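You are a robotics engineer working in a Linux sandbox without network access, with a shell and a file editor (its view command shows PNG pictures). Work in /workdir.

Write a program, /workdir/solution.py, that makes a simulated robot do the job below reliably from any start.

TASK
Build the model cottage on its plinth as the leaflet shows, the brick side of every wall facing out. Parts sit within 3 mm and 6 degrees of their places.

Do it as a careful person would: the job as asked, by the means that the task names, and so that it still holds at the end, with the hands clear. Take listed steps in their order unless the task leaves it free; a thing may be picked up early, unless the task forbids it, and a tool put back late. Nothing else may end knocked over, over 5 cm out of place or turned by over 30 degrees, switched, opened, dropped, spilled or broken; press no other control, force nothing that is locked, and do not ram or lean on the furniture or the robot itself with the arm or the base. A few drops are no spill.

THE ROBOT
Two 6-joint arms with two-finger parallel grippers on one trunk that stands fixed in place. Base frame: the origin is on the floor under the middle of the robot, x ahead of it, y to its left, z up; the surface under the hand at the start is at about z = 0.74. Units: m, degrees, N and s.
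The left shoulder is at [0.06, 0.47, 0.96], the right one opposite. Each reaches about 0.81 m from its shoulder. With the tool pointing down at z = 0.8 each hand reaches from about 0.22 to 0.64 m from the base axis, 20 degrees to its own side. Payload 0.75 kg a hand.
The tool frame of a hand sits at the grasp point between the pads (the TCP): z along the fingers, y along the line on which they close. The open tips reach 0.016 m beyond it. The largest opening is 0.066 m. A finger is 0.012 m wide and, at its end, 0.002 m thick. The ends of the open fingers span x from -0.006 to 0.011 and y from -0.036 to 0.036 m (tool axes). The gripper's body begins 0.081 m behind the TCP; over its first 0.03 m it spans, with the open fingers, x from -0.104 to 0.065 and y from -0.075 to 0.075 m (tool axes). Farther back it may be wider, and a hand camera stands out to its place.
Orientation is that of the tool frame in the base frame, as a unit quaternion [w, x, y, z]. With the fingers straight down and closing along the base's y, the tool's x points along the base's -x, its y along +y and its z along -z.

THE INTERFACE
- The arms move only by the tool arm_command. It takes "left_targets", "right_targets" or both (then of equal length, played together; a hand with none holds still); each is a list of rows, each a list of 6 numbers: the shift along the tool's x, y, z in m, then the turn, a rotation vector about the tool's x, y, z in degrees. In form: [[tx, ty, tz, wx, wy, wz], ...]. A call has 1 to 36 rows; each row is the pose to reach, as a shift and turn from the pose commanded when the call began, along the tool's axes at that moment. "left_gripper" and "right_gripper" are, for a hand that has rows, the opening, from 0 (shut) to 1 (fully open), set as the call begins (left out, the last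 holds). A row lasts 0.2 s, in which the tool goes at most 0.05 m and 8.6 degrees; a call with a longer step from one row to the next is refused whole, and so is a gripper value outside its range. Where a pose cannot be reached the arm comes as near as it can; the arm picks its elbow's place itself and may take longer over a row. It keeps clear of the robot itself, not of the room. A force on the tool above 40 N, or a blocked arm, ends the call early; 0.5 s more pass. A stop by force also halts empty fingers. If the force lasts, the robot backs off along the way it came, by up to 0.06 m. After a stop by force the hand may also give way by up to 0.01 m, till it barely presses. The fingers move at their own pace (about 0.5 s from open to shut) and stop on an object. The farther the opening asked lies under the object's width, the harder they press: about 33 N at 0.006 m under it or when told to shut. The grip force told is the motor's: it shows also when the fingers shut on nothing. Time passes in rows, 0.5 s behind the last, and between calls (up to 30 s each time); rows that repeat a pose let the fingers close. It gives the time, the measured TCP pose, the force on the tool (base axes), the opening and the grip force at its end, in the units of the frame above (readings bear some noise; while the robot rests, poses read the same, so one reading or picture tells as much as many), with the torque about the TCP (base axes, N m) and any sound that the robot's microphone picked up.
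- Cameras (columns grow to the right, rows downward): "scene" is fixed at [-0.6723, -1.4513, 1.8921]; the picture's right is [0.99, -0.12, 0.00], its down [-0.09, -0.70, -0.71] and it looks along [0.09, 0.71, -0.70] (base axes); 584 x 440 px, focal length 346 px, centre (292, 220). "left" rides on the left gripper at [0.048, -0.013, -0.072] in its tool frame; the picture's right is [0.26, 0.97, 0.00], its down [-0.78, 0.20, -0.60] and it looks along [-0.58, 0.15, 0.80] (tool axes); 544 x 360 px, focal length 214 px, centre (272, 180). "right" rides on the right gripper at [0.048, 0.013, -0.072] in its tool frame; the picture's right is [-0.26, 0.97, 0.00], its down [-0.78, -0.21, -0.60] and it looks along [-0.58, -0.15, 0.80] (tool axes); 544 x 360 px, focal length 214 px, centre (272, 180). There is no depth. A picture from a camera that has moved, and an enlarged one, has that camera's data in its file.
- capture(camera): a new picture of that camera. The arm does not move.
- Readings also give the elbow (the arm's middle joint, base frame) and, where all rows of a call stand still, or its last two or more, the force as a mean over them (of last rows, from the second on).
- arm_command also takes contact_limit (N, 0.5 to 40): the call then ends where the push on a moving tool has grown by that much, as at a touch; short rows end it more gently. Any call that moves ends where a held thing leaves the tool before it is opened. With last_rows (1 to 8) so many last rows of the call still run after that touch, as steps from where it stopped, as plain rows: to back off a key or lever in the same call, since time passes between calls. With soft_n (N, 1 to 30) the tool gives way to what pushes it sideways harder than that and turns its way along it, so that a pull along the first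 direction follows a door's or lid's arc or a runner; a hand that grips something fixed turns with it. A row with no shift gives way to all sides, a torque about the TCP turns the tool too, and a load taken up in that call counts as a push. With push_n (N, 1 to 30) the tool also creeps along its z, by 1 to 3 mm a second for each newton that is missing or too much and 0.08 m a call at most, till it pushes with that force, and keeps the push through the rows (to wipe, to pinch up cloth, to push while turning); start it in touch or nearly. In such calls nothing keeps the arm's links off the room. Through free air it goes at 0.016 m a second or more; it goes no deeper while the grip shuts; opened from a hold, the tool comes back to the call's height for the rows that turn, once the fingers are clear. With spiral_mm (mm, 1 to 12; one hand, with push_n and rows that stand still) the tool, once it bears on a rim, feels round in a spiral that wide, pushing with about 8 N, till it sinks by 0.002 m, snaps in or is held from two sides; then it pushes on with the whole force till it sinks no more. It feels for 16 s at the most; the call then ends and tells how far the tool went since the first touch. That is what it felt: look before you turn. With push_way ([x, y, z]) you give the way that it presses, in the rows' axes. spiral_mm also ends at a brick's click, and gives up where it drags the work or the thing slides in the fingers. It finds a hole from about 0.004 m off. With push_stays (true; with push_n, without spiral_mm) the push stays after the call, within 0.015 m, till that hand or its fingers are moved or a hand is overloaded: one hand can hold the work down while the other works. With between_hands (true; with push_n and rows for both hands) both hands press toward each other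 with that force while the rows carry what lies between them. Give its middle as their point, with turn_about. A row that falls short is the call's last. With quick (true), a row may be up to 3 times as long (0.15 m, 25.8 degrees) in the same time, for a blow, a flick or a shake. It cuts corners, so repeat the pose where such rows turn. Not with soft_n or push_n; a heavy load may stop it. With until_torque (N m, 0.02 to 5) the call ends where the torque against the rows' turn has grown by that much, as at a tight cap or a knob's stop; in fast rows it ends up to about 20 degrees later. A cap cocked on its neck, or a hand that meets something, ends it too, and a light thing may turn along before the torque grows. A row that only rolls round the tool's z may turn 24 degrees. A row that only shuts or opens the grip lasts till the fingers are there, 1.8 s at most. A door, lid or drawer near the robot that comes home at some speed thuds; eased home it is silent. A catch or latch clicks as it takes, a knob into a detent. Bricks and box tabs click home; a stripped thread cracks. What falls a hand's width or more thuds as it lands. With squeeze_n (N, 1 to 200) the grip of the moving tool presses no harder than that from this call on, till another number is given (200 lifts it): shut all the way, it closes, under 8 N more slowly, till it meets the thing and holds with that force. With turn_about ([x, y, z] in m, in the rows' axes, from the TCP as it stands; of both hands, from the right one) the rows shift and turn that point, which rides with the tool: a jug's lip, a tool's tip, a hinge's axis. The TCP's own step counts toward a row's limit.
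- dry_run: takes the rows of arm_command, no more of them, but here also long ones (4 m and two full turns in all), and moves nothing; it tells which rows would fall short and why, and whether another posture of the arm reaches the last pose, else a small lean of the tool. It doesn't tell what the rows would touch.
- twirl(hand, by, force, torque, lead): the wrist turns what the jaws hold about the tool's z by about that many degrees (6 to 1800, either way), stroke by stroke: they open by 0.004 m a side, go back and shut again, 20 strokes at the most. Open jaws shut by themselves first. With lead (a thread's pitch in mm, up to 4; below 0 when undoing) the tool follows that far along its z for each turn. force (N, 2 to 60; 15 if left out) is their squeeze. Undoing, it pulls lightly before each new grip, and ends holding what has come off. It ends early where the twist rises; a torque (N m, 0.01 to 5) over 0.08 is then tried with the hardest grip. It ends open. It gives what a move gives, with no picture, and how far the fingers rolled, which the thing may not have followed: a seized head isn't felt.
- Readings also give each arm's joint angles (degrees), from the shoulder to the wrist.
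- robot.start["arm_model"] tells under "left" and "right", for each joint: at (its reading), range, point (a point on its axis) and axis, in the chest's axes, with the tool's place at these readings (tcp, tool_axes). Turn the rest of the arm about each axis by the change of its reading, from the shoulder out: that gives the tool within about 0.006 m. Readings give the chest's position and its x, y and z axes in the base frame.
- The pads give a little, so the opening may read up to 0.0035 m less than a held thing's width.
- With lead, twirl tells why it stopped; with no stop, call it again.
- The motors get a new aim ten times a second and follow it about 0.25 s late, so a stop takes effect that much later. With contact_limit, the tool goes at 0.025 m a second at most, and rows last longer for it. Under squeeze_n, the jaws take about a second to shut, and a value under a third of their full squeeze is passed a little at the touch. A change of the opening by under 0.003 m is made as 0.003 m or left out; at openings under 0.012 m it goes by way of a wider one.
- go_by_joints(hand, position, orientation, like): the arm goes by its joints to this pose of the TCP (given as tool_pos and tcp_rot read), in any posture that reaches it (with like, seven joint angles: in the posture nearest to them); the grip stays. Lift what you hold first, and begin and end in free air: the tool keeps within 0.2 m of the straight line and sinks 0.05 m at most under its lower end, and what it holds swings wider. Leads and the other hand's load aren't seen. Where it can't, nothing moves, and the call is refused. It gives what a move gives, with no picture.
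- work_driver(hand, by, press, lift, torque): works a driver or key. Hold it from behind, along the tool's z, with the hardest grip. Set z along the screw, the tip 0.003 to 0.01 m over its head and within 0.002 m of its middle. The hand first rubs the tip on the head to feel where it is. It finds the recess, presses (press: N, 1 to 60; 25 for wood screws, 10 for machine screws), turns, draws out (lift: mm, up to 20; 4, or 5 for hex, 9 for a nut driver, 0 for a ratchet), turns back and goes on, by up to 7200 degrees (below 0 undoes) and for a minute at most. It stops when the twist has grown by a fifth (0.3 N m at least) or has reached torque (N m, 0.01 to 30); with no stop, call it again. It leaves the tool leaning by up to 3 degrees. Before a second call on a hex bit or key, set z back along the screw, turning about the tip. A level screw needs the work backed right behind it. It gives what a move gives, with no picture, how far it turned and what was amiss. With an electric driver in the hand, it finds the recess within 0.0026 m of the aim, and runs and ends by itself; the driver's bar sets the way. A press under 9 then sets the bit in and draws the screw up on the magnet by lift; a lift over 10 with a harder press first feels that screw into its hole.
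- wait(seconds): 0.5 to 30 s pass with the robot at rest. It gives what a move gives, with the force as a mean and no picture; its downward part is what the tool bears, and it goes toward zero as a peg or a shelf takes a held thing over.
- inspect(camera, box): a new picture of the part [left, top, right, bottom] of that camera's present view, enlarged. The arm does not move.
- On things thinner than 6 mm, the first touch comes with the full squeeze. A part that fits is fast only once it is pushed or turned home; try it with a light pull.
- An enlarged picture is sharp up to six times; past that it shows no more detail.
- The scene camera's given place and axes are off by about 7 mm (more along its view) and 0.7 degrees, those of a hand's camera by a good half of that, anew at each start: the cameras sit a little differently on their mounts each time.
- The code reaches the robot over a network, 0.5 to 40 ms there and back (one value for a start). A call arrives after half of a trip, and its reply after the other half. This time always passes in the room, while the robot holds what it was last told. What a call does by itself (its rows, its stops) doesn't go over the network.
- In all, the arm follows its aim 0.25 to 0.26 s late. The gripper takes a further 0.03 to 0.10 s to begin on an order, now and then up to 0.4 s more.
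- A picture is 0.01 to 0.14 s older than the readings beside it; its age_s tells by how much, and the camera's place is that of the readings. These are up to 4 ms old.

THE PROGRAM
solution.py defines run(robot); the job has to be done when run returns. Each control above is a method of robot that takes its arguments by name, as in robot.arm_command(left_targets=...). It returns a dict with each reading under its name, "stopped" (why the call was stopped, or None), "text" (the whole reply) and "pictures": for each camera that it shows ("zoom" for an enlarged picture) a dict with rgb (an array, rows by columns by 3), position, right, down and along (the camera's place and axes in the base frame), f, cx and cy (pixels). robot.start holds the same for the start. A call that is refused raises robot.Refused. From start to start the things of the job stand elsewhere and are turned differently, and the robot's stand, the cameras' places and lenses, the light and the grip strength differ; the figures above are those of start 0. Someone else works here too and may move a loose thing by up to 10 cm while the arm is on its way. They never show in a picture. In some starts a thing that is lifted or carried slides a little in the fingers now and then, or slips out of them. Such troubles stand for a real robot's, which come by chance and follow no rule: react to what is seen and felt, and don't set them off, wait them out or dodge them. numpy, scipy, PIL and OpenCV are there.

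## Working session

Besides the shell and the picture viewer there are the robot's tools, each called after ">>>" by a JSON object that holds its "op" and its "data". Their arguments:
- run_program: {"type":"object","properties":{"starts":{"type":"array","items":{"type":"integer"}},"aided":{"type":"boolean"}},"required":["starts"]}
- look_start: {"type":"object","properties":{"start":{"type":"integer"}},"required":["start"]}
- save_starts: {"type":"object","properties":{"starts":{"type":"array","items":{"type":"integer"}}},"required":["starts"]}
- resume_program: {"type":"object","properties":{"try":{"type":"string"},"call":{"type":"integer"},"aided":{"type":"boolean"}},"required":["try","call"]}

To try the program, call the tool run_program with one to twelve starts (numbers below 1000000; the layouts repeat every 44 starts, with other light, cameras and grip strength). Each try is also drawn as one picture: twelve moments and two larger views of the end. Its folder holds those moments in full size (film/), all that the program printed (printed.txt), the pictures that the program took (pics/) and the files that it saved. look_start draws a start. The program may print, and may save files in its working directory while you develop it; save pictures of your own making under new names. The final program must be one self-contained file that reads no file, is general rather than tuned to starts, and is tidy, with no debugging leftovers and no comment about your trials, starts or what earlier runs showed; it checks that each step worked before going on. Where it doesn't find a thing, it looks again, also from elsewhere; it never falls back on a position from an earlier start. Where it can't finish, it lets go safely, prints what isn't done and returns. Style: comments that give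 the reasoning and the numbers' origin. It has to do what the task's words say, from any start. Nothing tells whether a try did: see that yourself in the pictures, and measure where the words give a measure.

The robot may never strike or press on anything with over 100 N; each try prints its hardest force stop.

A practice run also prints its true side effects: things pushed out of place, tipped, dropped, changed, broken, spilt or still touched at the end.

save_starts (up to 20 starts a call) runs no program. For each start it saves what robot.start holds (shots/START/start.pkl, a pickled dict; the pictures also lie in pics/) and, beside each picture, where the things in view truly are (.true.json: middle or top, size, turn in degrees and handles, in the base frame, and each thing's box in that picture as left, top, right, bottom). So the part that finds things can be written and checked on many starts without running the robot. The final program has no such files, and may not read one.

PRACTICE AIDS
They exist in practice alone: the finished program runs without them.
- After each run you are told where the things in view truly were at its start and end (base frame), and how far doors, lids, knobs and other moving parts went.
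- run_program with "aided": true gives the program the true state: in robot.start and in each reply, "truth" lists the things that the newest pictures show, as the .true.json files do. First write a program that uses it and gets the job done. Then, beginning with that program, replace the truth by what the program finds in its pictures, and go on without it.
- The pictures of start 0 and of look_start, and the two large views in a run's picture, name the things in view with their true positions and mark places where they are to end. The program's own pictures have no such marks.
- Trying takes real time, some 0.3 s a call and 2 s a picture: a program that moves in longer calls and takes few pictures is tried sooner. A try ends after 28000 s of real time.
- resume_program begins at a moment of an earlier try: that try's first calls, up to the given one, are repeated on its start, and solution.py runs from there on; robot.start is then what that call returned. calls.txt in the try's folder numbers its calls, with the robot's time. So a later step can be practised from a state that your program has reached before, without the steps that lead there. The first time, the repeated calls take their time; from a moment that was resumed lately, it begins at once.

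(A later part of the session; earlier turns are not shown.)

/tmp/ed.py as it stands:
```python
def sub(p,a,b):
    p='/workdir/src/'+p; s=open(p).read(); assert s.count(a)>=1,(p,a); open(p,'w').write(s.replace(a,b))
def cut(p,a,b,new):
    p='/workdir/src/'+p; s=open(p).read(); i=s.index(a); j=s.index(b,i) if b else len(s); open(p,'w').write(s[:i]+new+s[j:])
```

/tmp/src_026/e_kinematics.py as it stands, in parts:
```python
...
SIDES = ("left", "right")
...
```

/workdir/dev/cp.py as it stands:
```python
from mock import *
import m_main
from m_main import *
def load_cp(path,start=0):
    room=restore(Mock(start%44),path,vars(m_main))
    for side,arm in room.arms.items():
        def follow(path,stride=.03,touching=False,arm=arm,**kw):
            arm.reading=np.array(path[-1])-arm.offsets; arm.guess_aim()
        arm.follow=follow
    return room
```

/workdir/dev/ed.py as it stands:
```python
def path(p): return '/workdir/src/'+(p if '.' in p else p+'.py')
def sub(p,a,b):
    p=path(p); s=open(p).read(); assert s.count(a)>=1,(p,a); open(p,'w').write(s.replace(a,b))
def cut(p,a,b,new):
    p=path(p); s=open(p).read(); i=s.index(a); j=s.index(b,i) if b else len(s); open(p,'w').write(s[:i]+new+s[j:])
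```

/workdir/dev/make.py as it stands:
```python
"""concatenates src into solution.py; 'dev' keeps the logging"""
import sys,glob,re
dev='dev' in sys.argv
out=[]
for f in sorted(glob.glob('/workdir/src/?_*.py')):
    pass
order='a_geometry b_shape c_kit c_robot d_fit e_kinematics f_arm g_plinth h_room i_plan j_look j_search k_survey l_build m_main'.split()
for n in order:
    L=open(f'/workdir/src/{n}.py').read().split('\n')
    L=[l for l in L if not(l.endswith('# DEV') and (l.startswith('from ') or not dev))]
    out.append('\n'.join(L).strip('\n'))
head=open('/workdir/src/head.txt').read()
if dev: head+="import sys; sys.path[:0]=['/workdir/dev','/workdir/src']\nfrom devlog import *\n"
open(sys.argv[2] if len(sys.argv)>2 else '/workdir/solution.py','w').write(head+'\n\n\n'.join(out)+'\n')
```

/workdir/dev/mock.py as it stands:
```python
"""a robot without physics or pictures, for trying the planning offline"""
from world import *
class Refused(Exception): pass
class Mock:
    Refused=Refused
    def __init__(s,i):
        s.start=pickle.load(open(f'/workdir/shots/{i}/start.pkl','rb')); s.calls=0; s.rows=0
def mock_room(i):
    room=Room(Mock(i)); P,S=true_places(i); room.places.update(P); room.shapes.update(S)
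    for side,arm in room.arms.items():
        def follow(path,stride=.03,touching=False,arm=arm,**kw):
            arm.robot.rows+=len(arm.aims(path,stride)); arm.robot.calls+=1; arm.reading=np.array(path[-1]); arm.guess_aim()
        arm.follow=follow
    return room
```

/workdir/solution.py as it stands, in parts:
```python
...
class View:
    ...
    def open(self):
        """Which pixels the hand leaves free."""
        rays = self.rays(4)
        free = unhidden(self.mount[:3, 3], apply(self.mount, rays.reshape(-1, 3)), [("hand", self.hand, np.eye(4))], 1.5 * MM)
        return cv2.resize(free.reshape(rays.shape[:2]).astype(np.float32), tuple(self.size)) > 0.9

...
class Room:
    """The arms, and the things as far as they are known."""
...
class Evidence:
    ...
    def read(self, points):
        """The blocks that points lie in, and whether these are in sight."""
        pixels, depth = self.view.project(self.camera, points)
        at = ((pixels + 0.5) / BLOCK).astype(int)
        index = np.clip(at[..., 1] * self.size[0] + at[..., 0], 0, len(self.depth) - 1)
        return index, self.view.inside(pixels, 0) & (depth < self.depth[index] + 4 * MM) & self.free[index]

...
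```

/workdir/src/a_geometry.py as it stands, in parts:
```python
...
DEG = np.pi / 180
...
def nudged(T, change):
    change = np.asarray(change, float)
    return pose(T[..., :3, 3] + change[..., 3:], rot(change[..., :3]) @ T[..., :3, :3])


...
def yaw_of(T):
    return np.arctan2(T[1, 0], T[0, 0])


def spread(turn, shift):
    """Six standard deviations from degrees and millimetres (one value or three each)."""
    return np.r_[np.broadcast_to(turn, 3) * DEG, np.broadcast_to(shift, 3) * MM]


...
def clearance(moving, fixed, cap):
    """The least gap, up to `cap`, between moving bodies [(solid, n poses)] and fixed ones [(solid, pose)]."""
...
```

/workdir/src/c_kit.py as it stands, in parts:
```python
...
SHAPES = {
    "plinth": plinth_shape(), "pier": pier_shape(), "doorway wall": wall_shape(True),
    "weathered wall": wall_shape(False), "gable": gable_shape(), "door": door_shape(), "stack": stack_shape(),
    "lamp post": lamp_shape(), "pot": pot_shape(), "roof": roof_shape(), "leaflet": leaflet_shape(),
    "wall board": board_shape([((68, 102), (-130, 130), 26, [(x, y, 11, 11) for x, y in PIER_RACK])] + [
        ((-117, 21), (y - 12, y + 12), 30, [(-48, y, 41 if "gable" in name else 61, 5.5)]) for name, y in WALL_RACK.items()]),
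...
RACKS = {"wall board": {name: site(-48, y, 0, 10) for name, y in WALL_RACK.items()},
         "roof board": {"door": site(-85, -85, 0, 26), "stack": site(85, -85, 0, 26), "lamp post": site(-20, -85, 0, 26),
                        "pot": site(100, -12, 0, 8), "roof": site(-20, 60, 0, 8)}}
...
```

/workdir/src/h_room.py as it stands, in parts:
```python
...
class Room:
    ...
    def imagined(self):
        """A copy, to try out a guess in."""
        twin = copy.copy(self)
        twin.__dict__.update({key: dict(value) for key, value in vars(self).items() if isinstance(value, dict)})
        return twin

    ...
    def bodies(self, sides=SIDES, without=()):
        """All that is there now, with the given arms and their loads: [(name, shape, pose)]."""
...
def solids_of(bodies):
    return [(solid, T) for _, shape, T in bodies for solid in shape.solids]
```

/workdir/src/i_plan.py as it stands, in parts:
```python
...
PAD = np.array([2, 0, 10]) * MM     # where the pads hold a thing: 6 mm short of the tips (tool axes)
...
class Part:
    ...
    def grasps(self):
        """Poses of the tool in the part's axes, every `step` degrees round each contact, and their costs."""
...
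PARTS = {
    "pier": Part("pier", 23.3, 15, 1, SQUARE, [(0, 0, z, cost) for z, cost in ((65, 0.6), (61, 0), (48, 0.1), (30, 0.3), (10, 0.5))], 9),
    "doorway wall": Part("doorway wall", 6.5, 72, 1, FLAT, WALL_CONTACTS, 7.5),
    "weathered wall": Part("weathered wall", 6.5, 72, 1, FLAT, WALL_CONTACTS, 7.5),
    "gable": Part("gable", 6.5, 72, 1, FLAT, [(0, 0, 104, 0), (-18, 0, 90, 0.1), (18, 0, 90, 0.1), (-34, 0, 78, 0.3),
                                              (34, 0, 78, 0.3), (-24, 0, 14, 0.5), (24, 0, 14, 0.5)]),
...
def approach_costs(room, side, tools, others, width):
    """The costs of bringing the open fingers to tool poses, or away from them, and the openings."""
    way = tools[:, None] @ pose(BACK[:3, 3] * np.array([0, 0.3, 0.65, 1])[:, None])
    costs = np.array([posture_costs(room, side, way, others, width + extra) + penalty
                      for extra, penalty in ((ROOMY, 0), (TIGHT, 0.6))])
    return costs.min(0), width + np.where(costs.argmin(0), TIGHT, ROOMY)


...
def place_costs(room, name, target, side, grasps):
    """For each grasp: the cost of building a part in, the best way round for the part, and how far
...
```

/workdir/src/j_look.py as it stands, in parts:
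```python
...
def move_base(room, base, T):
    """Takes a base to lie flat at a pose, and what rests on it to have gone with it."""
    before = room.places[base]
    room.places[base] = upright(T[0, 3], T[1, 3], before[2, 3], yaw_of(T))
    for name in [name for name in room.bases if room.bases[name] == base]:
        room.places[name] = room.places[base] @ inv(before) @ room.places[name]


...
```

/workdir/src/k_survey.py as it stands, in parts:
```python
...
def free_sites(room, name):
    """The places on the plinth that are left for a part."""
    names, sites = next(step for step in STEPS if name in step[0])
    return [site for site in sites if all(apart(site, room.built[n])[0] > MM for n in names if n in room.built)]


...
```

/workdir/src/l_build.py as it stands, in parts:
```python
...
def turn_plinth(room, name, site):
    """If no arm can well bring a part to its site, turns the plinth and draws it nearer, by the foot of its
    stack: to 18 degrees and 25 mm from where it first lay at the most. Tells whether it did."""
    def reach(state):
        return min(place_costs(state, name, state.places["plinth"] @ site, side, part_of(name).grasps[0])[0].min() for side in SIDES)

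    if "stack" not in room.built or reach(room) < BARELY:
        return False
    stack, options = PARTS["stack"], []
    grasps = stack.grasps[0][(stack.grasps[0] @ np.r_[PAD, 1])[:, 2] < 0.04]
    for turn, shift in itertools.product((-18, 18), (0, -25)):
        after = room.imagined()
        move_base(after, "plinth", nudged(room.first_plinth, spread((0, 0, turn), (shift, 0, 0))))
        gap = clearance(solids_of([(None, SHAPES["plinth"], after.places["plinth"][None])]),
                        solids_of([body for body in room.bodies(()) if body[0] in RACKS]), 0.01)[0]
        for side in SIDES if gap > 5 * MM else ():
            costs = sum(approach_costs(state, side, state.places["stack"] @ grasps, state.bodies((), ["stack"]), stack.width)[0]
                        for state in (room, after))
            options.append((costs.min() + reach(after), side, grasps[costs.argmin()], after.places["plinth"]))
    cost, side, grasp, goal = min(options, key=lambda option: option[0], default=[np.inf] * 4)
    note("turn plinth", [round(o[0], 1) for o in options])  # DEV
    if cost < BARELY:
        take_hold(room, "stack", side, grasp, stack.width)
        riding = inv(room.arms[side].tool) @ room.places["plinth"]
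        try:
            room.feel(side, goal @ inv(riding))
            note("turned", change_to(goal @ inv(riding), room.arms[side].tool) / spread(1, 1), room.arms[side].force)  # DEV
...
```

```bash
cd /workdir; cat src/j_look.py src/g_plinth.py
```

```text
from i_plan import *  # DEV
from g_plinth import *  # DEV
from devlog import *  # DEV

# ----------------------------------------------------------------------------
# Measuring known things with the hands' cameras
# ----------------------------------------------------------------------------
BASES = ("plinth", "wall board", "roof board")
BASE_SLACK = spread((0.05, 0.05, 0.4), (1.5, 1.5, 0.2))     # they slide a little when pressed on
LOOSE_SLACK = spread(2, 2)                                  # of a thing about to be measured
GRIP_SLACK = spread((1.2, 2.5, 1.5), (2.5, 0.8, 2.5))       # tool axes: the pads fix only what they close on
LEAD = 0.06             # in support, that a part needs over its lookalikes; by chance they come out up to 0.03 ahead


def rest_slack(room, name):
    """How far a thing that has been measured and left alone may be from where it is taken to be.
    Built parts stand flat in their holes, but nothing holds the roof along its ridge, and it may tilt the stack."""
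    if name in BASES:
        return BASE_SLACK
    if name == "roof":
        return spread(1, (2.5, 0.7, 0.7))
    pushed = name == "stack" and "roof" in room.built
    return spread((0.4, 0.4, 1.5), (0.6, 0.6, 0.3)) if name in room.built and not pushed else spread(1, 0.7)


def put(room, name, T, base=None):
    room.shapes[name], room.places[name] = SHAPES[kind_of(name)], T
    room.lost.pop(name, None)
    room.bases.pop(name, None)
    if base:
        room.bases[name] = base


def take_away(room, name):
    for known in (room.places, room.bases, room.built, room.doubtful):
        known.pop(name, None)


def lose(room, name):
    room.lost[name] = room.places[name]
    take_away(room, name)


def middle_of(room, name):
    return apply(room.pose_of(name), room.shapes[name].middle)


def neighbours(room, point, without=(), reach=0.1, count=3):
    """The parts at rest that are nearest to a point and the boards under them, as landmarks."""
    away = {name: np.linalg.norm(middle_of(room, name) - point) for name in room.places
            if name in NAMES and name not in without}
    near = [name for name in sorted(away, key=away.get)[:count] if away[name] < reach]
    return near + sorted({room.bases[name] for name in [*near, *without] if name in room.bases})


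def measure(room, views, name, slack, landmarks=(), guess=None):
    """Fits a thing, the hands and some landmarks round it to pictures. A held thing's slack is about the pads."""
    bodies = real(room.bodies(SIDES if any(view.frame in SIDES for view in views) else ()))
    poses, priors, holder = {n: T for n, _, T in bodies}, {}, room.holder(name)
    poses[name] = poses[name] if guess is None else guess
    for other in [*landmarks, name]:
        base = room.bases.get(other)
        priors[other] = Prior(inv(poses.get(base, np.eye(4))) @ poses[other], slack if other == name else rest_slack(room, other), base)
    if holder:
        priors[holder] = Prior(forward(holder, room.arms[holder].q), HAND_SLACK)
        priors[name] = Prior(pose(PAD), slack, holder, inv(poses[name]) @ poses[holder] @ pose(PAD))
    for view in views:
        priors[view.frame] = Prior(view.tool, view.slack)
        poses.setdefault(view.frame, view.tool)
    return Fit(views, poses, priors, {n: shape for n, shape, _ in bodies}, [name, *landmarks]).hunt()


def move_base(room, base, T):
    """Takes a base to lie flat at a pose, and what rests on it to have gone with it."""
    before = room.places[base]
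    room.places[base] = upright(T[0, 3], T[1, 3], before[2, 3], yaw_of(T))
    for name in [name for name in room.bases if room.bases[name] == base]:
        room.places[name] = room.places[base] @ inv(before) @ room.places[name]


def adopt(room, fit, name):
    """Takes over what a fit found for a thing, the hands and the bases. Built parts count as
    being in their places, lest errors add up."""
    for base in set(BASES) & set(fit.priors):
        move_base(room, base, fit.poses[base])
    for side in set(SIDES) & set(fit.priors):
        room.arms[side].bias = fit.poses[side] @ inv(forward(side, room.arms[side].q))
    if room.holder(name):
        room.held[room.holder(name)] = name, inv(fit.poses[room.holder(name)]) @ fit.poses[name]
    elif name not in BASES and name not in room.built:
        room.places[name] = fit.poses[name]


def surround(room, name, by=0.015):
    """The corners of a box round a thing."""
    shape = room.shapes[name]
    return apply(room.pose_of(name), shape.bounds.corners + by * np.sign(shape.bounds.corners - shape.middle))


def recognise(room, views, name, slack, landmarks, guesses=(None,)):
    """The fit of a thing that is about where it is expected, or at one of some guesses; or None.
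    Its `rivals` are the poses of the unlike fits that it does not clearly beat."""
    def rating(fit):
        support, count = fit.support(name)
        return support * count / (count + 10)

    for factor in (1, 3):
        fits = [measure(room, views, name, slack * factor, landmarks, guess) for guess in guesses]
        fit = max(fits, key=rating)
        fit.rivals = [f.poses[name] for f in fits if rating(f) > rating(fit) - LEAD
                      and np.greater(apart(f.poses[name], fit.poses[name]), (4 * MM, 45 * DEG)).any()]
        support, count = fit.support(name)
        note_fit(room, fit, name)  # DEV
        if support > SEEN and count >= 12:
            return fit
    return None


def look(room, sides, name, slack, landmarks=()):
    """Measures a thing with the cameras as they stand; tells whether it was where it is expected."""
    fit = recognise(room, [room.arms[side].picture(surround(room, name)) for side in sides], name, slack, landmarks)
    if fit:
        adopt(room, fit, name)
    return fit is not None


def skin(room, name, near=None, count=40):
    """Some points just off a thing's faces, all over it or on its third nearest to a point, and their normals."""
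    T, patches = room.pose_of(name), room.shapes[name].patches
    if near is not None:
        patches = patches[np.argsort(np.linalg.norm(apply(T, patches[:, :3]) - near, axis=1))[:len(patches) // 3]]
    patches = patches[RANDOM.permutation(len(patches))[:count]]
    return apply(T, patches[:, :3] + 2 * MM * patches[:, 3:6]), patches[:, 3:6] @ T[:3, :3].T


def watch(room, side, groups, others, taken):
    """Brings a camera to where it sees the most of each group (points, normals, weight), and
    from another side than the cameras `taken`."""
    points, normals = (np.concatenate([group[k] for group in groups]) for k in (0, 1))
    middle = groups[0][0].mean(0)
    Q, cameras, free = room.viewpoints(side, points, (0.19, 0.33), others, (8, 60), margin=0.025)
    sight = cameras[:, None, :3, 3] - points
    shown = free * np.sqrt(np.maximum((unit(sight) * normals).sum(2), 0)) / np.linalg.norm(sight, axis=2)
    score = -0.3 * strain(Q) - 0.05 * np.linalg.norm((Q - room.arms[side].q) * EFFORT, axis=1)
    for part, (_, _, weight) in zip(np.split(shown, np.cumsum([len(g[0]) for g in groups]), 1), groups):
        score += weight * np.log(part.mean(1) + 0.02)
    for eye in taken:
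        score += 0.7 * np.log(np.linalg.norm(cross(unit(cameras[:, :3, 3] - middle), unit(eye - middle)), axis=1) + 0.05)
    if not any(room.visit(side, q) for q in Q[np.argsort(-score)[:8]]):
        raise Trouble(f"no place for the {side} hand to watch from")


def top_of(room, name, T):
    return apply(T, EZ * room.shapes[name].corners[:, 2].max())


def observe(room, side, name, slack, guides, point, way=(), move=True, guesses=(None,), limit=0.6 * MM):
    """Measures a part against what it is to meet: the tops of its guides, or else the plinth at a point. The
    hand that handles it looks, and the other one from the side. That one keeps out of the `way` (bodies), and
    goes on to further places while the views disagree or leave a doubt over `limit`. Returns the fit or None."""
    own, watcher = room.arms[side], room.arms[OTHER[side]]
    anchors = {guide: top_of(room, guide, room.places[guide]) for guide in guides} or {"plinth": point}
    near = neighbours(room, point, [name, *guides], 0.12, 3 - len(guides) // 2)
    landmarks = list(dict.fromkeys(["plinth", *guides] + [n for n in near if n in room.built]))
    groups = [(*skin(room, name), 1.0)] + [(*skin(room, n, p, 40 // len(anchors)), 0.7 / len(anchors)) for n, p in anchors.items()]
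    scope = np.concatenate([surround(room, name)] + [points for points, _, _ in groups[1:]])
    groups += [(*skin(room, n, count=25), 0.6 / len(landmarks)) for n in landmarks]
    if name == "roof":
        scope = np.r_[scope, surround(room, "plinth", 0)]
    views, best = [], None
    for _ in range(3):
        if move or views:
            eyes = [(view.tool @ view.mount)[:3, 3] for view in views] or [(own.tool @ own.mount)[:3, 3]]
            views[1:] = [view.kept() for view in views[1:]]
            watch(room, watcher.side, groups, room.bodies([side]) + list(way), eyes)
        views = (views or [own.picture(scope)]) + [watcher.picture(scope)]
        fit = recognise(room, views, name, slack, landmarks, guesses)
        if fit:
            best, doubt = fit, max(fit.doubt(name, *anchor) for anchor in anchors.items())
            note("   doubt", round(doubt / MM, 2), "rivals", len(fit.rivals))  # DEV
            if doubt < limit and fit.weakest(name) > (SEEN + SURE) / 2 and not fit.rivals:
                break
            guesses = [fit.poses[name], *fit.rivals] if len(guesses) > 1 else guesses
    if best:
        adopt(room, best, name)
    return best
from f_arm import *  # DEV
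from c_kit import *  # DEV

# ----------------------------------------------------------------------------
# First guesses for the flat things, from top views of the table in 4 mm cells. They are
# correlated in warmth (red against blue) and brightness, which needs no knowledge of the light.
# ----------------------------------------------------------------------------
CELL = 4


def plinth_template():
    """A warm floor and path in cold cobbles, and dark holes."""
    x, y = np.meshgrid(np.arange(-102, 103, CELL), np.arange(-84, 85, CELL))
    hole = within(x, y, HOLES)
    return np.dstack([np.where(within(x, y, [FLOOR]), 1, 0.5 * within(x, y, [PATH])) * ~hole + 0.4 * hole, -0.8 * hole])


def board_template(board):
    """Warm wood with a margin of the cold table; on one board the colder roof."""
    x, y = np.meshgrid(np.arange(-152, 153, CELL), np.arange(-172, 173, CELL))
    roof = within(x, y, [((-106, 66), (-8, 128))]) * (board == "roof board")
    return np.dstack([within(x, y, [((-125, 125), (-145, 145))]) - 1.3 * roof, 0 * x])


def matches(views, template, middles, yaws, brightness):
    """The best pose for each middle of a search field 0.8 m wide and each yaw, best first."""
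    template, n, pictures, found = template.astype(np.float32), 200, [], []
    for view in views:
        picture = np.dstack([view.log[..., 0] - view.log[..., 2], brightness * view.log.mean(2)])
        pictures.append((picture - picture[view.open].mean(0)) * view.open[..., None])
    cells = np.dstack([*np.meshgrid(*[np.arange(n) - n / 2] * 2), np.zeros((n, n))]) * CELL * MM
    for middle, yaw in itertools.product(middles, yaws):
        T, scores = upright(*middle, yaw), 0
        for view, picture in zip(views, pictures):
            pixels = view.project(view.tool @ view.mount, apply(T, cells))[0].astype(np.float32)
            top = cv2.remap(picture, pixels, None, cv2.INTER_LINEAR) + RANDOM.normal(0, 0.03, (n, n, 2)).astype(np.float32)
            scores = scores + cv2.matchTemplate(top, template, cv2.TM_CCOEFF_NORMED)
        _, score, _, at = cv2.minMaxLoc(scores)
        found.append((score, T @ upright(*(np.array(at) + (np.array(template.shape[1::-1]) - 1 - n) / 2) * CELL * MM, 0)))
    return [T for _, T in sorted(found, key=lambda f: -f[0])]


def plinth_guesses(view):
    """An uncalibrated camera may be 6 degrees off, which makes the plinth look a tenth larger or smaller."""
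    middles = [(0.47, 0, PLINTH_TOP + z) for z in (-0.03, 0, 0.03)]
    return matches([view], plinth_template(), middles, np.arange(0, 360, 6) * DEG, 0.5)[:6]


def sight_plinth(view, guess, slack):
    """Fits the plinth to one picture, first without the cobbles, whose pattern repeats."""
    fit = Fit([view], {view.frame: view.tool, "plinth": guess}, {"plinth": Prior(guess, slack)},
              {"plinth": SHAPES["plinth"]}, ["plinth"], 600)
    return fit.trace(fine=False).settle(10, 7, 5, 3, 2).trace(fine=True).settle(2.5, 1.5, 1.5)
```

```bash
cd /workdir/dev; cat > u5.py <<'E'
from cp import *
room=load_cp('/workdir/runs/029_start56/cp/163.pkl',56)
print(room.places['plinth'][:3,3], yaw_of(room.places['plinth'])/DEG, room.places['stack'][:3,3], {n:(room.places[n][:3,3].round(3),round(yaw_of(room.places[n])/DEG)) for n in RACKS})
stack=PARTS['stack']; G=stack.grasps[0]; z=(G@np.r_[PAD,1])[:,2]
site=free_sites(room,'pier 1')[0]
def reach(state): return min(place_costs(state,'pier 1',state.places['plinth']@site,side,PARTS['pier'].grasps[0])[0].min() for side in SIDES)
print('now',reach(room))
for side in SIDES:
    c=approach_costs(room,side,room.places['stack']@G,room.bodies((),['stack']),stack.width)[0]
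    print(side,[(round(h*1000),c[np.isclose(z,h)].min().round(1)) for h in np.unique(z.round(4))])
for turn,shift in itertools.product((-18,-12,12,18),(0,-25)):
    after=room.imagined(); move_base(after,'plinth',nudged(room.first_plinth,spread((0,0,turn),(shift,0,0))))
    gap=clearance(solids_of([(None,SHAPES['plinth'],after.places['plinth'][None])]),solids_of([b for b in room.bodies(()) if b[0] in RACKS]),0.01)[0]
    print(turn,shift,'gap',gap,'reach',reach(after),[[(round(h*1000),c[np.isclose(z,h)].min().round(1)) for h in np.unique(z.round(4))] for side in SIDES for c in [approach_costs(after,side,after.places['stack']@G,after.bodies((),['stack']),stack.width)[0]]])
E
OMP_NUM_THREADS=1 python u5.py
```

```text
[0.55 0.05 0.77] -87.46914820687523 [0.57 0.02 0.77] {'wall board': (array([0.52, 0.33, 0.74]), -91), 'roof board': (array([ 0.5 , -0.22,  0.74]), -95)}
now inf
left [(30, inf), (80, 0.0), (115, 0.0), (141, 0.0)]
right [(30, inf), (80, 1.0), (115, 0.3), (141, 0.1)]
-18 0 gap 0.01 reach 0.5452828707508881 [[(30, inf), (80, 0.0), (115, 0.0), (141, 0.0)], [(30, 0.3), (80, 0.0), (115, 0.0), (141, 0.0)]]
-18 -25 gap 0.01 reach 0.2876590264379903 [[(30, inf), (80, 0.0), (115, 0.0), (141, 0.0)], [(30, 0.0), (80, 0.0), (115, 0.0), (141, 0.0)]]
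-12 0 gap 0.01 reach 2.346021001181005 [[(30, inf), (80, 0.0), (115, 0.0), (141, 0.0)], [(30, 1.5), (80, 0.0), (115, 0.0), (141, 0.0)]]
-12 -25 gap 0.01 reach 0.5292776344296594 [[(30, inf), (80, 0.0), (115, 0.0), (141, 0.0)], [(30, 0.1), (80, 0.0), (115, 0.0), (141, 0.0)]]
12 0 gap 0.01 reach inf [[(30, inf), (80, 0.0), (115, 0.0), (141, 0.0)], [(30, inf), (80, 0.1), (115, 0.0), (141, 0.0)]]
12 -25 gap 0.01 reach inf [[(30, inf), (80, 0.0), (115, 0.0), (141, 0.0)], [(30, inf), (80, 0.0), (115, 0.0), (141, 0.0)]]
18 0 gap 0.01 reach inf [[(30, inf), (80, 0.0), (115, 0.0), (141, 0.0)], [(30, inf), (80, 0.1), (115, 0.1), (141, 0.2)]]
18 -25 gap 0.009026269012424065 reach inf [[(30, inf), (80, 0.0), (115, 0.0), (141, 0.0)], [(30, inf), (80, 0.0), (115, 0.0), (141, 0.0)]]
```

```bash
cd /workdir; sed -n 1,140p src/c_kit.py
```

```text
from b_shape import *  # DEV

# ----------------------------------------------------------------------------
# The kit, in millimetres, as measured in close pictures. A part's z = 0 is the level
# of the plinth's top when it is built in; its front (bricks, door knob) faces -y.
# ----------------------------------------------------------------------------
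TABLE = 0.74
PLINTH_TOP = TABLE + 0.026
PIER_SOCKETS = [(-65, -26), (65, -26), (65, 64), (-65, 64)]
STACK_SOCKET, DOOR_SLOT, LAMP_HOLE = (30, 19), (-22, -18.4), (88.5, -68)
FLOOR, PATH = ((-65, 65), (-26, 64)), ((-37, -1), (-86, -26))
HOLES = [((x - u, x + u), (y - v, y + v)) for (x, y), u, v in
         [(p, 10.5, 10.5) for p in PIER_SOCKETS + [STACK_SOCKET]] + [(DOOR_SLOT, 17.7, 4.2), (LAMP_HOLE, 6, 6)]]
COURSE, BRICK, JOINT, RELIEF = 9, 21, 0.7, 0.7     # half a joint; how far bricks stand proud
QUARTERS = [rot(EZ * k * np.pi / 2).round() for k in range(4)]


def within(x, y, areas, by=0.0):
    return np.any([(u[0] - by < x) & (x < u[1] + by) & (v[0] - by < y) & (y < v[1] + by) for u, v in areas], 0)


def plinth_shape():
    """Origin: the middle of the top; x to the right and y away, seen from the door."""
    s = Shape(6)
    s.box((-105, 105), (-86, 86), (-26, 0))
    for x, y in HOLES[:-1]:
        s.outline(level(x, y, 0), EZ, -BRIGHTER)
    s.outline(circle(*LAMP_HOLE, 0, 6), EZ, -BRIGHTER)
    for a, b, side in (((-53, -26), (53, -26), EY), ((-53, 64), (53, 64), -EY),
                       ((-65, -14), (-65, 52), EX), ((65, -14), (65, 52), -EX)):
        s.edge(a + (0,), b + (0,), EZ, side=side, tone=WARMER)
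    s.patch(level(*FLOOR, 0), EZ, "floor", lambda p: not within(p[0], p[1], HOLES, 2))
    s.patch(level((-105, 105), (-86, 86), 0), EZ, "cobble", lambda p: not within(p[0], p[1], HOLES + [FLOOR, PATH], 5))
    for row in range(14):
        y = -86 + (row + 0.5) * 172 / 14
        for x in np.arange(-96 - 9 * (row % 2), 106, 18):
            for side, half in ((EX, 8.4), (-EX, 8.4), (EY, 5.55), (-EY, 5.55)):
                p = np.array([x, y, 0]) - side * half
                if abs(p[0]) < 103 and abs(p[1]) < 84 and not within(p[0], p[1], HOLES + [FLOOR], 2.5):
                    way = np.cross(EZ, side)
                    s.edge(p - way, p + way, EZ, side=side, tone=BRIGHTER, fine=True)
    return s.finish()


def add_courses(s, x, y, rows, turn):
    """The level joints on a column's side."""
    s.patch(panel(x, y, (0, rows * COURSE)) @ turn.T, turn @ -EY, "brick")
    for row in range(rows):
        face = panel((x[0] + 1, x[1] - 1), y - RELIEF, (row * COURSE + JOINT, (row + 1) * COURSE - JOINT))
        s.outline(face @ turn.T, turn @ -EY, BRICKIER, fine=True, skip=(1, 3) + (0,) * (row == 0) + (2,) * (row == rows - 1))


def add_tenon(s, depth):
    s.solid(box_corners((-9, 9), (-9, 9), (-depth, 0)))
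    s.creases(level((-9, 9), (-9, 9), 1.5 - depth), (0, 0, depth - 1.5), ends=(0,), material="tenon")
    s.patch(level((-9, 9), (-9, 9), -depth), -EZ, "tenon")


def pier_shape():
    """The grooves face +x and +y, as on the front left corner."""
    s = Shape(3.5)
    half, groove, back, mouth, top = 11.3, 3.55, 6, 5.65, 72
    for x, y in (((-half, back), (-half, back)), ((groove, half), (groove, half)),
                 ((-half, half), (-half, -groove)), ((-half, -groove), (-half, half))):
        s.solid(box_corners(x, y, (0, top)))
    add_tenon(s, 15)
    out = half + RELIEF / 2
    for turn, swap in ((QUARTERS[0], [0, 1, 2]), (QUARTERS[3], [1, 0, 2])):
        add_courses(s, (-half, half), -half, 8, turn)
        add_courses(s, (-half, -groove) if swap[0] == 0 else (groove, half), -half, 8, QUARTERS[1 + swap[0]])

        def edge(a, b, *faces):
            s.edge(*(np.array(v, float)[swap] for v in (a, b) + faces))

        edge((-half, -out, top), (half, -out, top), -EY, EZ)
        edge((-half, -out, 0), (half, -out, 0), -EY, -EZ)
        edge((out, -out, 0), (out, -out, top), EX, -EY)
        edge((out, -half, 0), (out, -groove, 0), EX, -EZ)
        edge((half, groove, 0), (half, half, 0), EX, -EZ)
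        edge((out, -half, top), (out, -mouth, top), EX, EZ)
        edge((half, mouth, top), (half, half, top), EX, EZ)
        edge((out, -groove - 0.3, 0), (out, -groove - 0.3, top - 4), EX, EY)
        edge((half, groove, 0), (half, groove, top - 4), EX, -EY)
        rim = np.array([(half, -mouth, top), (back - 0.7, -mouth, top), (back - 0.7, mouth, top), (half, mouth, top)])
        s.outline(rim[:, swap], EZ, ANY, skip=(3,))
        s.patch(np.array([(half, -3, 0), (half, half, 0), (half, half, top), (half, -3, top)])[:, swap], EX[swap], "mortar")
    s.edge((-out, -out, 0), (-out, -out, top), -EX, -EY)
    s.edge((half, half, 0), (half, half, top), EX, EY)
    s.patch(level((-half, back), (-half, back), top), EZ, "mortar")
    return s.finish()


def add_bricks(s, half, rows, gaps):
    """Running bond from the left on the front of a wall; `gaps` are left bare."""
    def bare(x, z):
        return abs(x) > (half(z) if callable(half) else half) or bool(gaps) and within(x, z, gaps)

    left = -(half(rows[0] * COURSE) if callable(half) else half)
    s.patch(panel((left, -left), -3, (rows[0] * COURSE, rows[1] * COURSE)), -EY, "brick", lambda p: not bare(p[0], p[2]))
    for row in range(*rows):
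        z = (row + 0.5) * COURSE
        for x in np.arange(left + BRICK / 2 * (1 - row % 2), -left + BRICK / 2, BRICK):
            for dx, dz, side in [(dx, sign * 3.8, -sign * EZ) for dx in (-5, 5) for sign in (-1, 1)] + [(-9.8, 0, EX), (9.8, 0, -EX)]:
                p, way = np.array([x + dx, -3.5, z + dz]), np.cross(EY, side)
                if not any(bare(p[0] + k * side[0], p[2] + k * side[2]) for k in (-2, 2)) and p[2] > 1:
                    s.edge(p - way, p + way, -EY, side=side, tone=BRICKIER, fine=True)


def add_window(s, x):
    s.outline(panel((x - 12.4, x + 12.4), -3.9, (26.7, 54)), -EY, BRIGHTER)
    for u, z in itertools.product((x - 5.6, x + 5.6), (34.1, 46.7)):
        s.outline(panel((u - 4.4, u + 4.4), -3.8, (z - 4.95, z + 4.95)), -EY, -BRIGHTER, fine=True)
    return (x - 12.5, x + 12.5), (26.5, 54.5)


def add_slab(s, outline, field, plastered):
    """A wall's outline (x, z), the ends of its brickwork, and the plaster on its back."""
    s.creases([(x, 3, z) for x, z in outline], (0, -6, 0), material="mortar")
    for sign in (-1, 1):
        s.edge((sign * (field - JOINT), -3.3, 0), (sign * (field - JOINT), -3.3, 72), -EY, side=-sign * EX, tone=BRICKIER)
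    back = panel((-field, field), 3.2, (plastered, 72))
    s.outline(back, EY, BRIGHTER, skip=(0,) * (plastered == 0) + (2,) * (len(outline) != 9))
    s.patch(back, EY, "plaster")


def wall_shape(doorway):
    s = Shape(5)
    x = 58.5
    if doorway:
        for u, z in (((-x, -36.2), (0, 72)), ((-7.8, x), (0, 72)), ((-37, -7), (54, 72))):
            s.solid(box_corners(u, (-3, 3), z))
        add_slab(s, [(-x, 0), (-36.2, 0), (-36.2, 54), (-7.8, 54), (-7.8, 0), (x, 0), (x, 72), (-x, 72)], 52.5, 54)
        s.patch(panel((-x, x), 3, (0, 54)), EY, "mortar", lambda p: not -36 < p[0] < -8)
        gaps = [((-36, -8), (-1, 54)), add_window(s, 23.5)]
    else:
        s.solid(box_corners((-x, x), (-3, 3), (0, 72)))
        add_slab(s, [(-x, 0), (x, 0), (x, 72), (-x, 72)], 52.5, 0)
        gaps = [(u, (row * COURSE, (row + 1) * COURSE)) for row, u in
                enumerate([(0, 21), (-10.5, 10.5), (-21, 21), (-31.5, 31.5), (-21, 42)], 3)]
        s.patch(panel((-x, x), -3, (0, 72)), -EY, "mortar", lambda p: within(p[0], p[2], gaps))
```

```bash
cd /workdir/dev; cat > /tmp/e.py <<'E'
from ed import *
sub('l_build','''    """If no arm can well bring a part to its site, turns the plinth and draws it nearer, by the foot of its
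    stack: to 18 degrees and 25 mm from where it first lay at the most. Tells whether it did."""''','''    """If no arm can well bring a part to its site, turns the plinth and draws it nearer by its stack, gripped as
    low as can be: to 16 degrees and 20 mm from where it first lay at the most. Tells whether it did."""''')
sub('l_build','''    grasps = stack.grasps[0][(stack.grasps[0] @ np.r_[PAD, 1])[:, 2] < 0.04]
    for turn, shift in itertools.product((-18, 18), (0, -25)):''','''    grasps = stack.grasps[0]
    for turn, shift in itertools.product((-16, 16), (0, -20)):''')
sub('l_build','''                        for state in (room, after))
''','''                        for state in (room, after)) + 30 * (grasps @ np.r_[PAD, 1])[:, 2]
''')
E
PYTHONPATH=. python /tmp/e.py; cd ..; python dev/make.py dev; echo /workdir/runs/029_start56/cp/163.pkl > dev/resume.txt; cat dev/devlog.py | head -80; grep -n "" runs/029_start56/calls.txt | sed -n 160,170p | cut -c1-150
```

```text
"""development logging"""
import os, time, pickle, numpy as np, cv2
np.set_printoptions(precision=2,suppress=True,linewidth=200,legacy='1.25')
COUNT=[0]; T0=time.time()
def note(*a):
    with open('log.txt','a') as f: print(f'[{time.time()-T0:4.0f} {time.process_time():4.0f}]',*a,file=f)
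def note_fit(room,fit,name):
    from util import draw, change_to, spread
    COUNT[0]+=1; k=COUNT[0]
    note(f'  fit{k}',name,[(str(v.frame)[0],round(fit.support(name,v.frame)[0],2),fit.support(name,v.frame)[1]) for v in fit.views],
         {n[:7]:round(fit.support(n)[0],2) for n in fit.traced if n!=name},'moved',change_to(room.pose_of(name),fit.poses[name])/spread(1,1))
    os.makedirs('fits',exist_ok=True)
    cv2.imwrite(f'fits/{k:03d}.jpg',np.hstack([draw(fit,v,gain=1.3) if v.rgb.shape[:2]==(360,544) else cv2.resize(draw(fit,v,gain=1.3),(544,360)) for v in fit.views]))
def note_move(arm,path,touching,stopped):
    from util import change_to, spread
    from e_kinematics import forward
    with open('moves.txt','a') as f:
        print(f'[{time.time()-T0:4.0f}]',arm.side[0],len(path),'T' if touching else '-',change_to(forward(arm.side,path[-1]),forward(arm.side,arm.q))/spread(1,1),arm.force,round(arm.width*1000,1),stopped or '',file=f)
class Counted:
    """counts the calls, for checkpoints"""
    def __init__(s,robot,n=0): s.__dict__.update(robot=robot,n=n)
    def __getattr__(s,k):
        v=getattr(s.robot,k)
        if k in('start','Refused'): return v
        def call(**kw):
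            s.n+=1; r=v(**kw)
            if r.get('stopped') or 'heard' in r['text'] or 'ound' in r['text']: note('REPLY',s.n,[l for l in r['text'].split('\n') if not l.startswith(('left','right','chest','t:'))])
            return r
        return call
def checkpoint(room,label):
    if not isinstance(room.robot,Counted): return
    if time.process_time()>1000: raise SystemExit('too long')
    os.makedirs('cp',exist_ok=True); note('checkpoint',room.robot.n,label)
    d={k:v for k,v in room.__dict__.items() if k not in('robot','arms','shapes')}
    pickle.dump((d,{s:{k:v for k,v in a.__dict__.items() if k!='robot'} for s,a in room.arms.items()},list(room.shapes)),open(f'cp/{room.robot.n}.pkl','wb'))
def restore(robot,path,G):
    d,arms,names=pickle.load(open(path,'rb')); room=G['Room'].__new__(G['Room']); room.doubtful={}; room.first_plinth=d['places'].get('plinth'); room.__dict__.update(d); room.robot=robot; room.arms={}
    for n,T in room.places.items():
        U,_,V=np.linalg.svd(T[:3,:3]); T[:3,:3]=U@V
    for s,a in arms.items():
        room.arms[s]=arm=G['Arm'].__new__(G['Arm']); arm.__dict__.update(a); arm.robot=robot
    room.shapes={n:G['SURROUNDINGS'] if n=='surroundings' else G['OUTSKIRTS'] if n=='outskirts' else G['SHAPES'][G['kind_of'](n)] for n in names if n!='unknown'}
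    return room
def note_views(fit):
    from util import draw
    from mont import mont
    if time.process_time()>1100: raise SystemExit('too long')
    COUNT[0]+=1; os.makedirs('fits',exist_ok=True); note('  views',COUNT[0])
    mont([draw(fit,v,gain=1.2) for v in fit.views],3,f'fits/{COUNT[0]:03d}.jpg')
def dev_start(robot,G):
    if not robot.start.get('t'): return G['Room'](Counted(robot))
    path=open('/workdir/dev/resume.txt').read().strip()
    return restore(Counted(robot,int(path.split('/')[-1][:-4])),path,G)
160:160 543.6 s arm_command
161:161 545.5 s arm_command
162:162 545.5 s inspect
163:163 545.5 s inspect
164:164 559.8 s arm_command
165:165 563.3 s arm_command
166:166 564.8 s arm_command
167:167 568.8 s arm_command
168:168 568.8 s inspect
169:169 573.5 s arm_command
170:170 573.6 s inspectTraceback (most recent call last):
  File "/tmp/e.py", line 2, in <module>
    sub('l_build','''    """If no arm can well bring a part to its site, turns the plinth and draws it nearer, by the foot of its
    ~~~^^^^^^^^^^^^^^^^^^^^^^^^^^^^^^^^^^^^^^^^^^^^^^^^^^^^^^^^^^^^^^^^^^^^^^^^^^^^^^^^^^^^^^^^^^^^^^^^^^^^^^^^^^^^^^^^^^^^^^^^^^
        stack: to 18 degrees and 25 mm from where it first lay at the most. Tells whether it did."""''','''    """If no arm can well bring a part to its site, turns the plinth and draws it nearer by its stack, gripped as
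        ^^^^^^^^^^^^^^^^^^^^^^^^^^^^^^^^^^^^^^^^^^^^^^^^^^^^^^^^^^^^^^^^^^^^^^^^^^^^^^^^^^^^^^^^^^^^^^^^^^^^^^^^^^^^^^^^^^^^^^^^^^^^^^^^^^^^^^^^^^^^^^^^^^^^^^^^^^^^^^^^^^^^^^^^^^^^^^^^^^^^^^^^^^^^^^^^^^^^^^^^^^^^^^^^^^^^
        low as can be: to 16 degrees and 20 mm from where it first lay at the most. Tells whether it did."""''')
        ^^^^^^^^^^^^^^^^^^^^^^^^^^^^^^^^^^^^^^^^^^^^^^^^^^^^^^^^^^^^^^^^^^^^^^^^^^^^^^^^^^^^^^^^^^^^^^^^^^^^^^^^
  File "/tmp/ed.py", line 2, in sub
    p='/workdir/src/'+p; s=open(p).read(); assert s.count(a)>=1,(p,a); open(p,'w').write(s.replace(a,b))
                           ~~~~^^^
FileNotFoundError: [Errno 2] No such file or directory: '/workdir/src/l_build'
```

```bash
cd /workdir/dev; rm -f /tmp/ed.py; PYTHONPATH=. python /tmp/e.py; cd ..; python dev/make.py dev; grep -n "16 degrees" solution.py
```

```text
2500:    low as can be: to 16 degrees and 20 mm from where it first lay at the most. Tells whether it did."""
```

>>> {"op": "resume_program", "data": {"try": "029_start56", "call": 163, "aided": true}}

```text
start 56: the program crashed; ended at 546 s after 0 calls; force stops 0; side effects: none; picture: runs/030_start56/film.png
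truly, at the start (base frame, m): cottage plinth middle [0.548, 0.056, 0.753], turned -87.0 degrees; corner pier middle [0.372, 0.148, 0.752], turned -23.0 degrees; corner pier middle [0.474, 0.25, 0.794], turned -90.0 degrees; corner pier middle [0.468, 0.173, 0.771], turned 179.0 degrees; corner pier middle [0.676, 0.315, 0.783], turned 96.0 degrees; doorway wall middle [0.395, 0.383, 0.786], turned -90.0 degrees; weathered wall middle [0.46, 0.383, 0.786], turned -90.0 degrees; gable wall middle [0.535, 0.383, 0.81], turned -90.0 degrees; gable wall middle [0.61, 0.383, 0.81], turned -90.0 degrees; model door middle [0.42, -0.118, 0.79], turned -94.0 degrees; chimney stack middle [0.407, -0.287, 0.839], turned -94.0 degrees; model lamp post middle [0.415, -0.182, 0.799], turned -94.0 degrees; slate roof middle [0.56, -0.193, 0.784], turned -94.0 degrees; chimney pot middle [0.479, -0.308, 0.76], turned -94.0 degrees; wall parts board middle [0.51, 0.335, 0.755], turned -90.0 degrees; roof parts board middle [0.498, -0.209, 0.753], turned -94.0 degrees
truly, at the end (base frame, m): cottage plinth middle [0.548, 0.056, 0.753], turned -87.0 degrees; corner pier middle [0.372, 0.148, 0.752], turned -23.0 degrees; corner pier middle [0.474, 0.25, 0.794], turned -90.0 degrees; corner pier middle [0.468, 0.173, 0.771], turned 179.0 degrees; corner pier middle [0.676, 0.315, 0.783], turned 96.0 degrees; doorway wall middle [0.395, 0.383, 0.786], turned -90.0 degrees; weathered wall middle [0.46, 0.383, 0.786], turned -90.0 degrees; gable wall middle [0.535, 0.383, 0.81], turned -90.0 degrees; gable wall middle [0.61, 0.383, 0.81], turned -90.0 degrees; model door middle [0.528, 0.077, 0.79], turned -88.0 degrees; chimney stack middle [0.567, 0.027, 0.84], turned -177.0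 degrees; model lamp post middle [0.415, -0.182, 0.799], turned -94.0 degrees; slate roof middle [0.56, -0.193, 0.784], turned -94.0 degrees; chimney pot middle [0.479, -0.308, 0.76], turned -94.0 degrees; wall parts board middle [0.51, 0.335, 0.755], turned -90.0 degrees; cottage leaflet middle [0.803, 0.054, 0.873], turned -84.0 degrees
Traceback (most recent call last):
  File "solution.py", line 2791, in run
    room = Room(robot)
  File "solution.py", line 1286, in __init__
    self.arms = {side: Arm(robot, side) for side in SIDES}
                       ~~~^^^^^^^^^^^^^
  File "solution.py", line 1066, in __init__
    picture = robot.start["pictures"][side]
              ~~~~~~~~~~~~~~~~~~~~~~~^^^^^^
KeyError: 'left'
```

```bash
cd /workdir; cat dev/make.py
```

```text
"""concatenates src into solution.py; 'dev' keeps the logging"""
import sys,glob,re
dev='dev' in sys.argv
out=[]
for f in sorted(glob.glob('/workdir/src/?_*.py')):
    pass
order='a_geometry b_shape c_kit c_robot d_fit e_kinematics f_arm g_plinth h_room i_plan j_look j_search k_survey l_build m_main'.split()
for n in order:
    L=open(f'/workdir/src/{n}.py').read().split('\n')
    L=[l for l in L if not(l.endswith('# DEV') and (l.startswith('from ') or not dev))]
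    out.append('\n'.join(L).strip('\n'))
head=open('/workdir/src/head.txt').read()
if dev: head+="import sys; sys.path[:0]=['/workdir/dev','/workdir/src']\nfrom devlog import *\n"
open(sys.argv[2] if len(sys.argv)>2 else '/workdir/solution.py','w').write(head+'\n\n\n'.join(out)+'\n')
```

```bash
cd /workdir; python - <<'E'
p='dev/make.py'; s=open(p).read()
s=s.replace("    out.append(","    if dev: L=[l for l in L if l!='    room = Room(robot)']\n    out.append(")
open(p,'w').write(s)
E
python dev/make.py dev; tail -22 solution.py | head -5
```

```text
    missing = [name for name in NAMES if name not in room.built]
    print("Not built in: " + ", ".join(missing) + "." if missing else "The cottage is built.")
    if room.doubtful:
        print("Not seen to sit right: " + ", ".join(room.doubtful) + ".")
```

>>> {"op": "resume_program", "data": {"try": "029_start56", "call": 163, "aided": true}}

```text
start 56: the program ran to its end; ended at 1433 s after 313 calls; force stops 0; side effects: cot back is still touched; cot back does not stay where it was left; picture: runs/031_start56/film.png
truly, at the start (base frame, m): cottage plinth middle [0.548, 0.056, 0.753], turned -87.0 degrees; corner pier middle [0.372, 0.148, 0.752], turned -23.0 degrees; corner pier middle [0.474, 0.25, 0.794], turned -90.0 degrees; corner pier middle [0.468, 0.173, 0.771], turned 179.0 degrees; corner pier middle [0.676, 0.315, 0.783], turned 96.0 degrees; doorway wall middle [0.395, 0.383, 0.786], turned -90.0 degrees; weathered wall middle [0.46, 0.383, 0.786], turned -90.0 degrees; gable wall middle [0.535, 0.383, 0.81], turned -90.0 degrees; gable wall middle [0.61, 0.383, 0.81], turned -90.0 degrees; model door middle [0.42, -0.118, 0.79], turned -94.0 degrees; chimney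 stack middle [0.407, -0.287, 0.839], turned -94.0 degrees; model lamp post middle [0.415, -0.182, 0.799], turned -94.0 degrees; slate roof middle [0.56, -0.193, 0.784], turned -94.0 degrees; chimney pot middle [0.479, -0.308, 0.76], turned -94.0 degrees; wall parts board middle [0.51, 0.335, 0.755], turned -90.0 degrees; roof parts board middle [0.498, -0.209, 0.753], turned -94.0 degrees
truly, at the end (base frame, m): cottage plinth middle [0.533, 0.053, 0.753], turned -97.0 degrees; corner pier middle [0.514, 0.121, 0.795], turned -96.0 degrees; corner pier middle [0.604, 0.11, 0.795], turned 173.0 degrees; corner pier middle [0.588, -0.019, 0.794], turned 83.0 degrees; doorway wall middle [0.507, 0.056, 0.802], turned -97.0 degrees; weathered wall middle [0.601, 0.041, 0.878], turned 82.0 degrees; gable wall middle [0.56, 0.115, 0.826], turned 173.0 degrees; gable wall middle [0.542, -0.013, 0.826], turned -7.0 degrees; model door middle [0.517, 0.077, 0.79], turned -98.0 degrees; chimney stack middle [0.547, 0.021, 0.84], turned 173.0 degrees; model lamp post middle [0.415, -0.182, 0.799], turned -94.0 degrees; slate roof middle [0.56, -0.193, 0.784], turned -94.0 degrees; chimney pot middle [0.479, -0.308, 0.76], turned -94.0 degrees; cottage leaflet middle [0.803, 0.054, 0.873], turned -84.0 degrees; roof parts board middle [0.498, -0.209, 0.753], turned -94.0 degrees; wall parts board middle [0.51, 0.335, 0.755], turned -90.0 degrees
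Trouble: row 1 steps farther than a row can; nothing moved.
Trouble: row 1 steps farther than a row can; nothing moved.
Trouble: row 1 steps farther than a row can; nothing moved.
Trouble: row 1 steps farther than a row can; nothing moved.
Trouble: row 1 steps farther than a row can; nothing moved.
Trouble: row 1 steps farther than a row can; nothing moved.
Not built in: weathered wall, roof, lamp post, pot.
```

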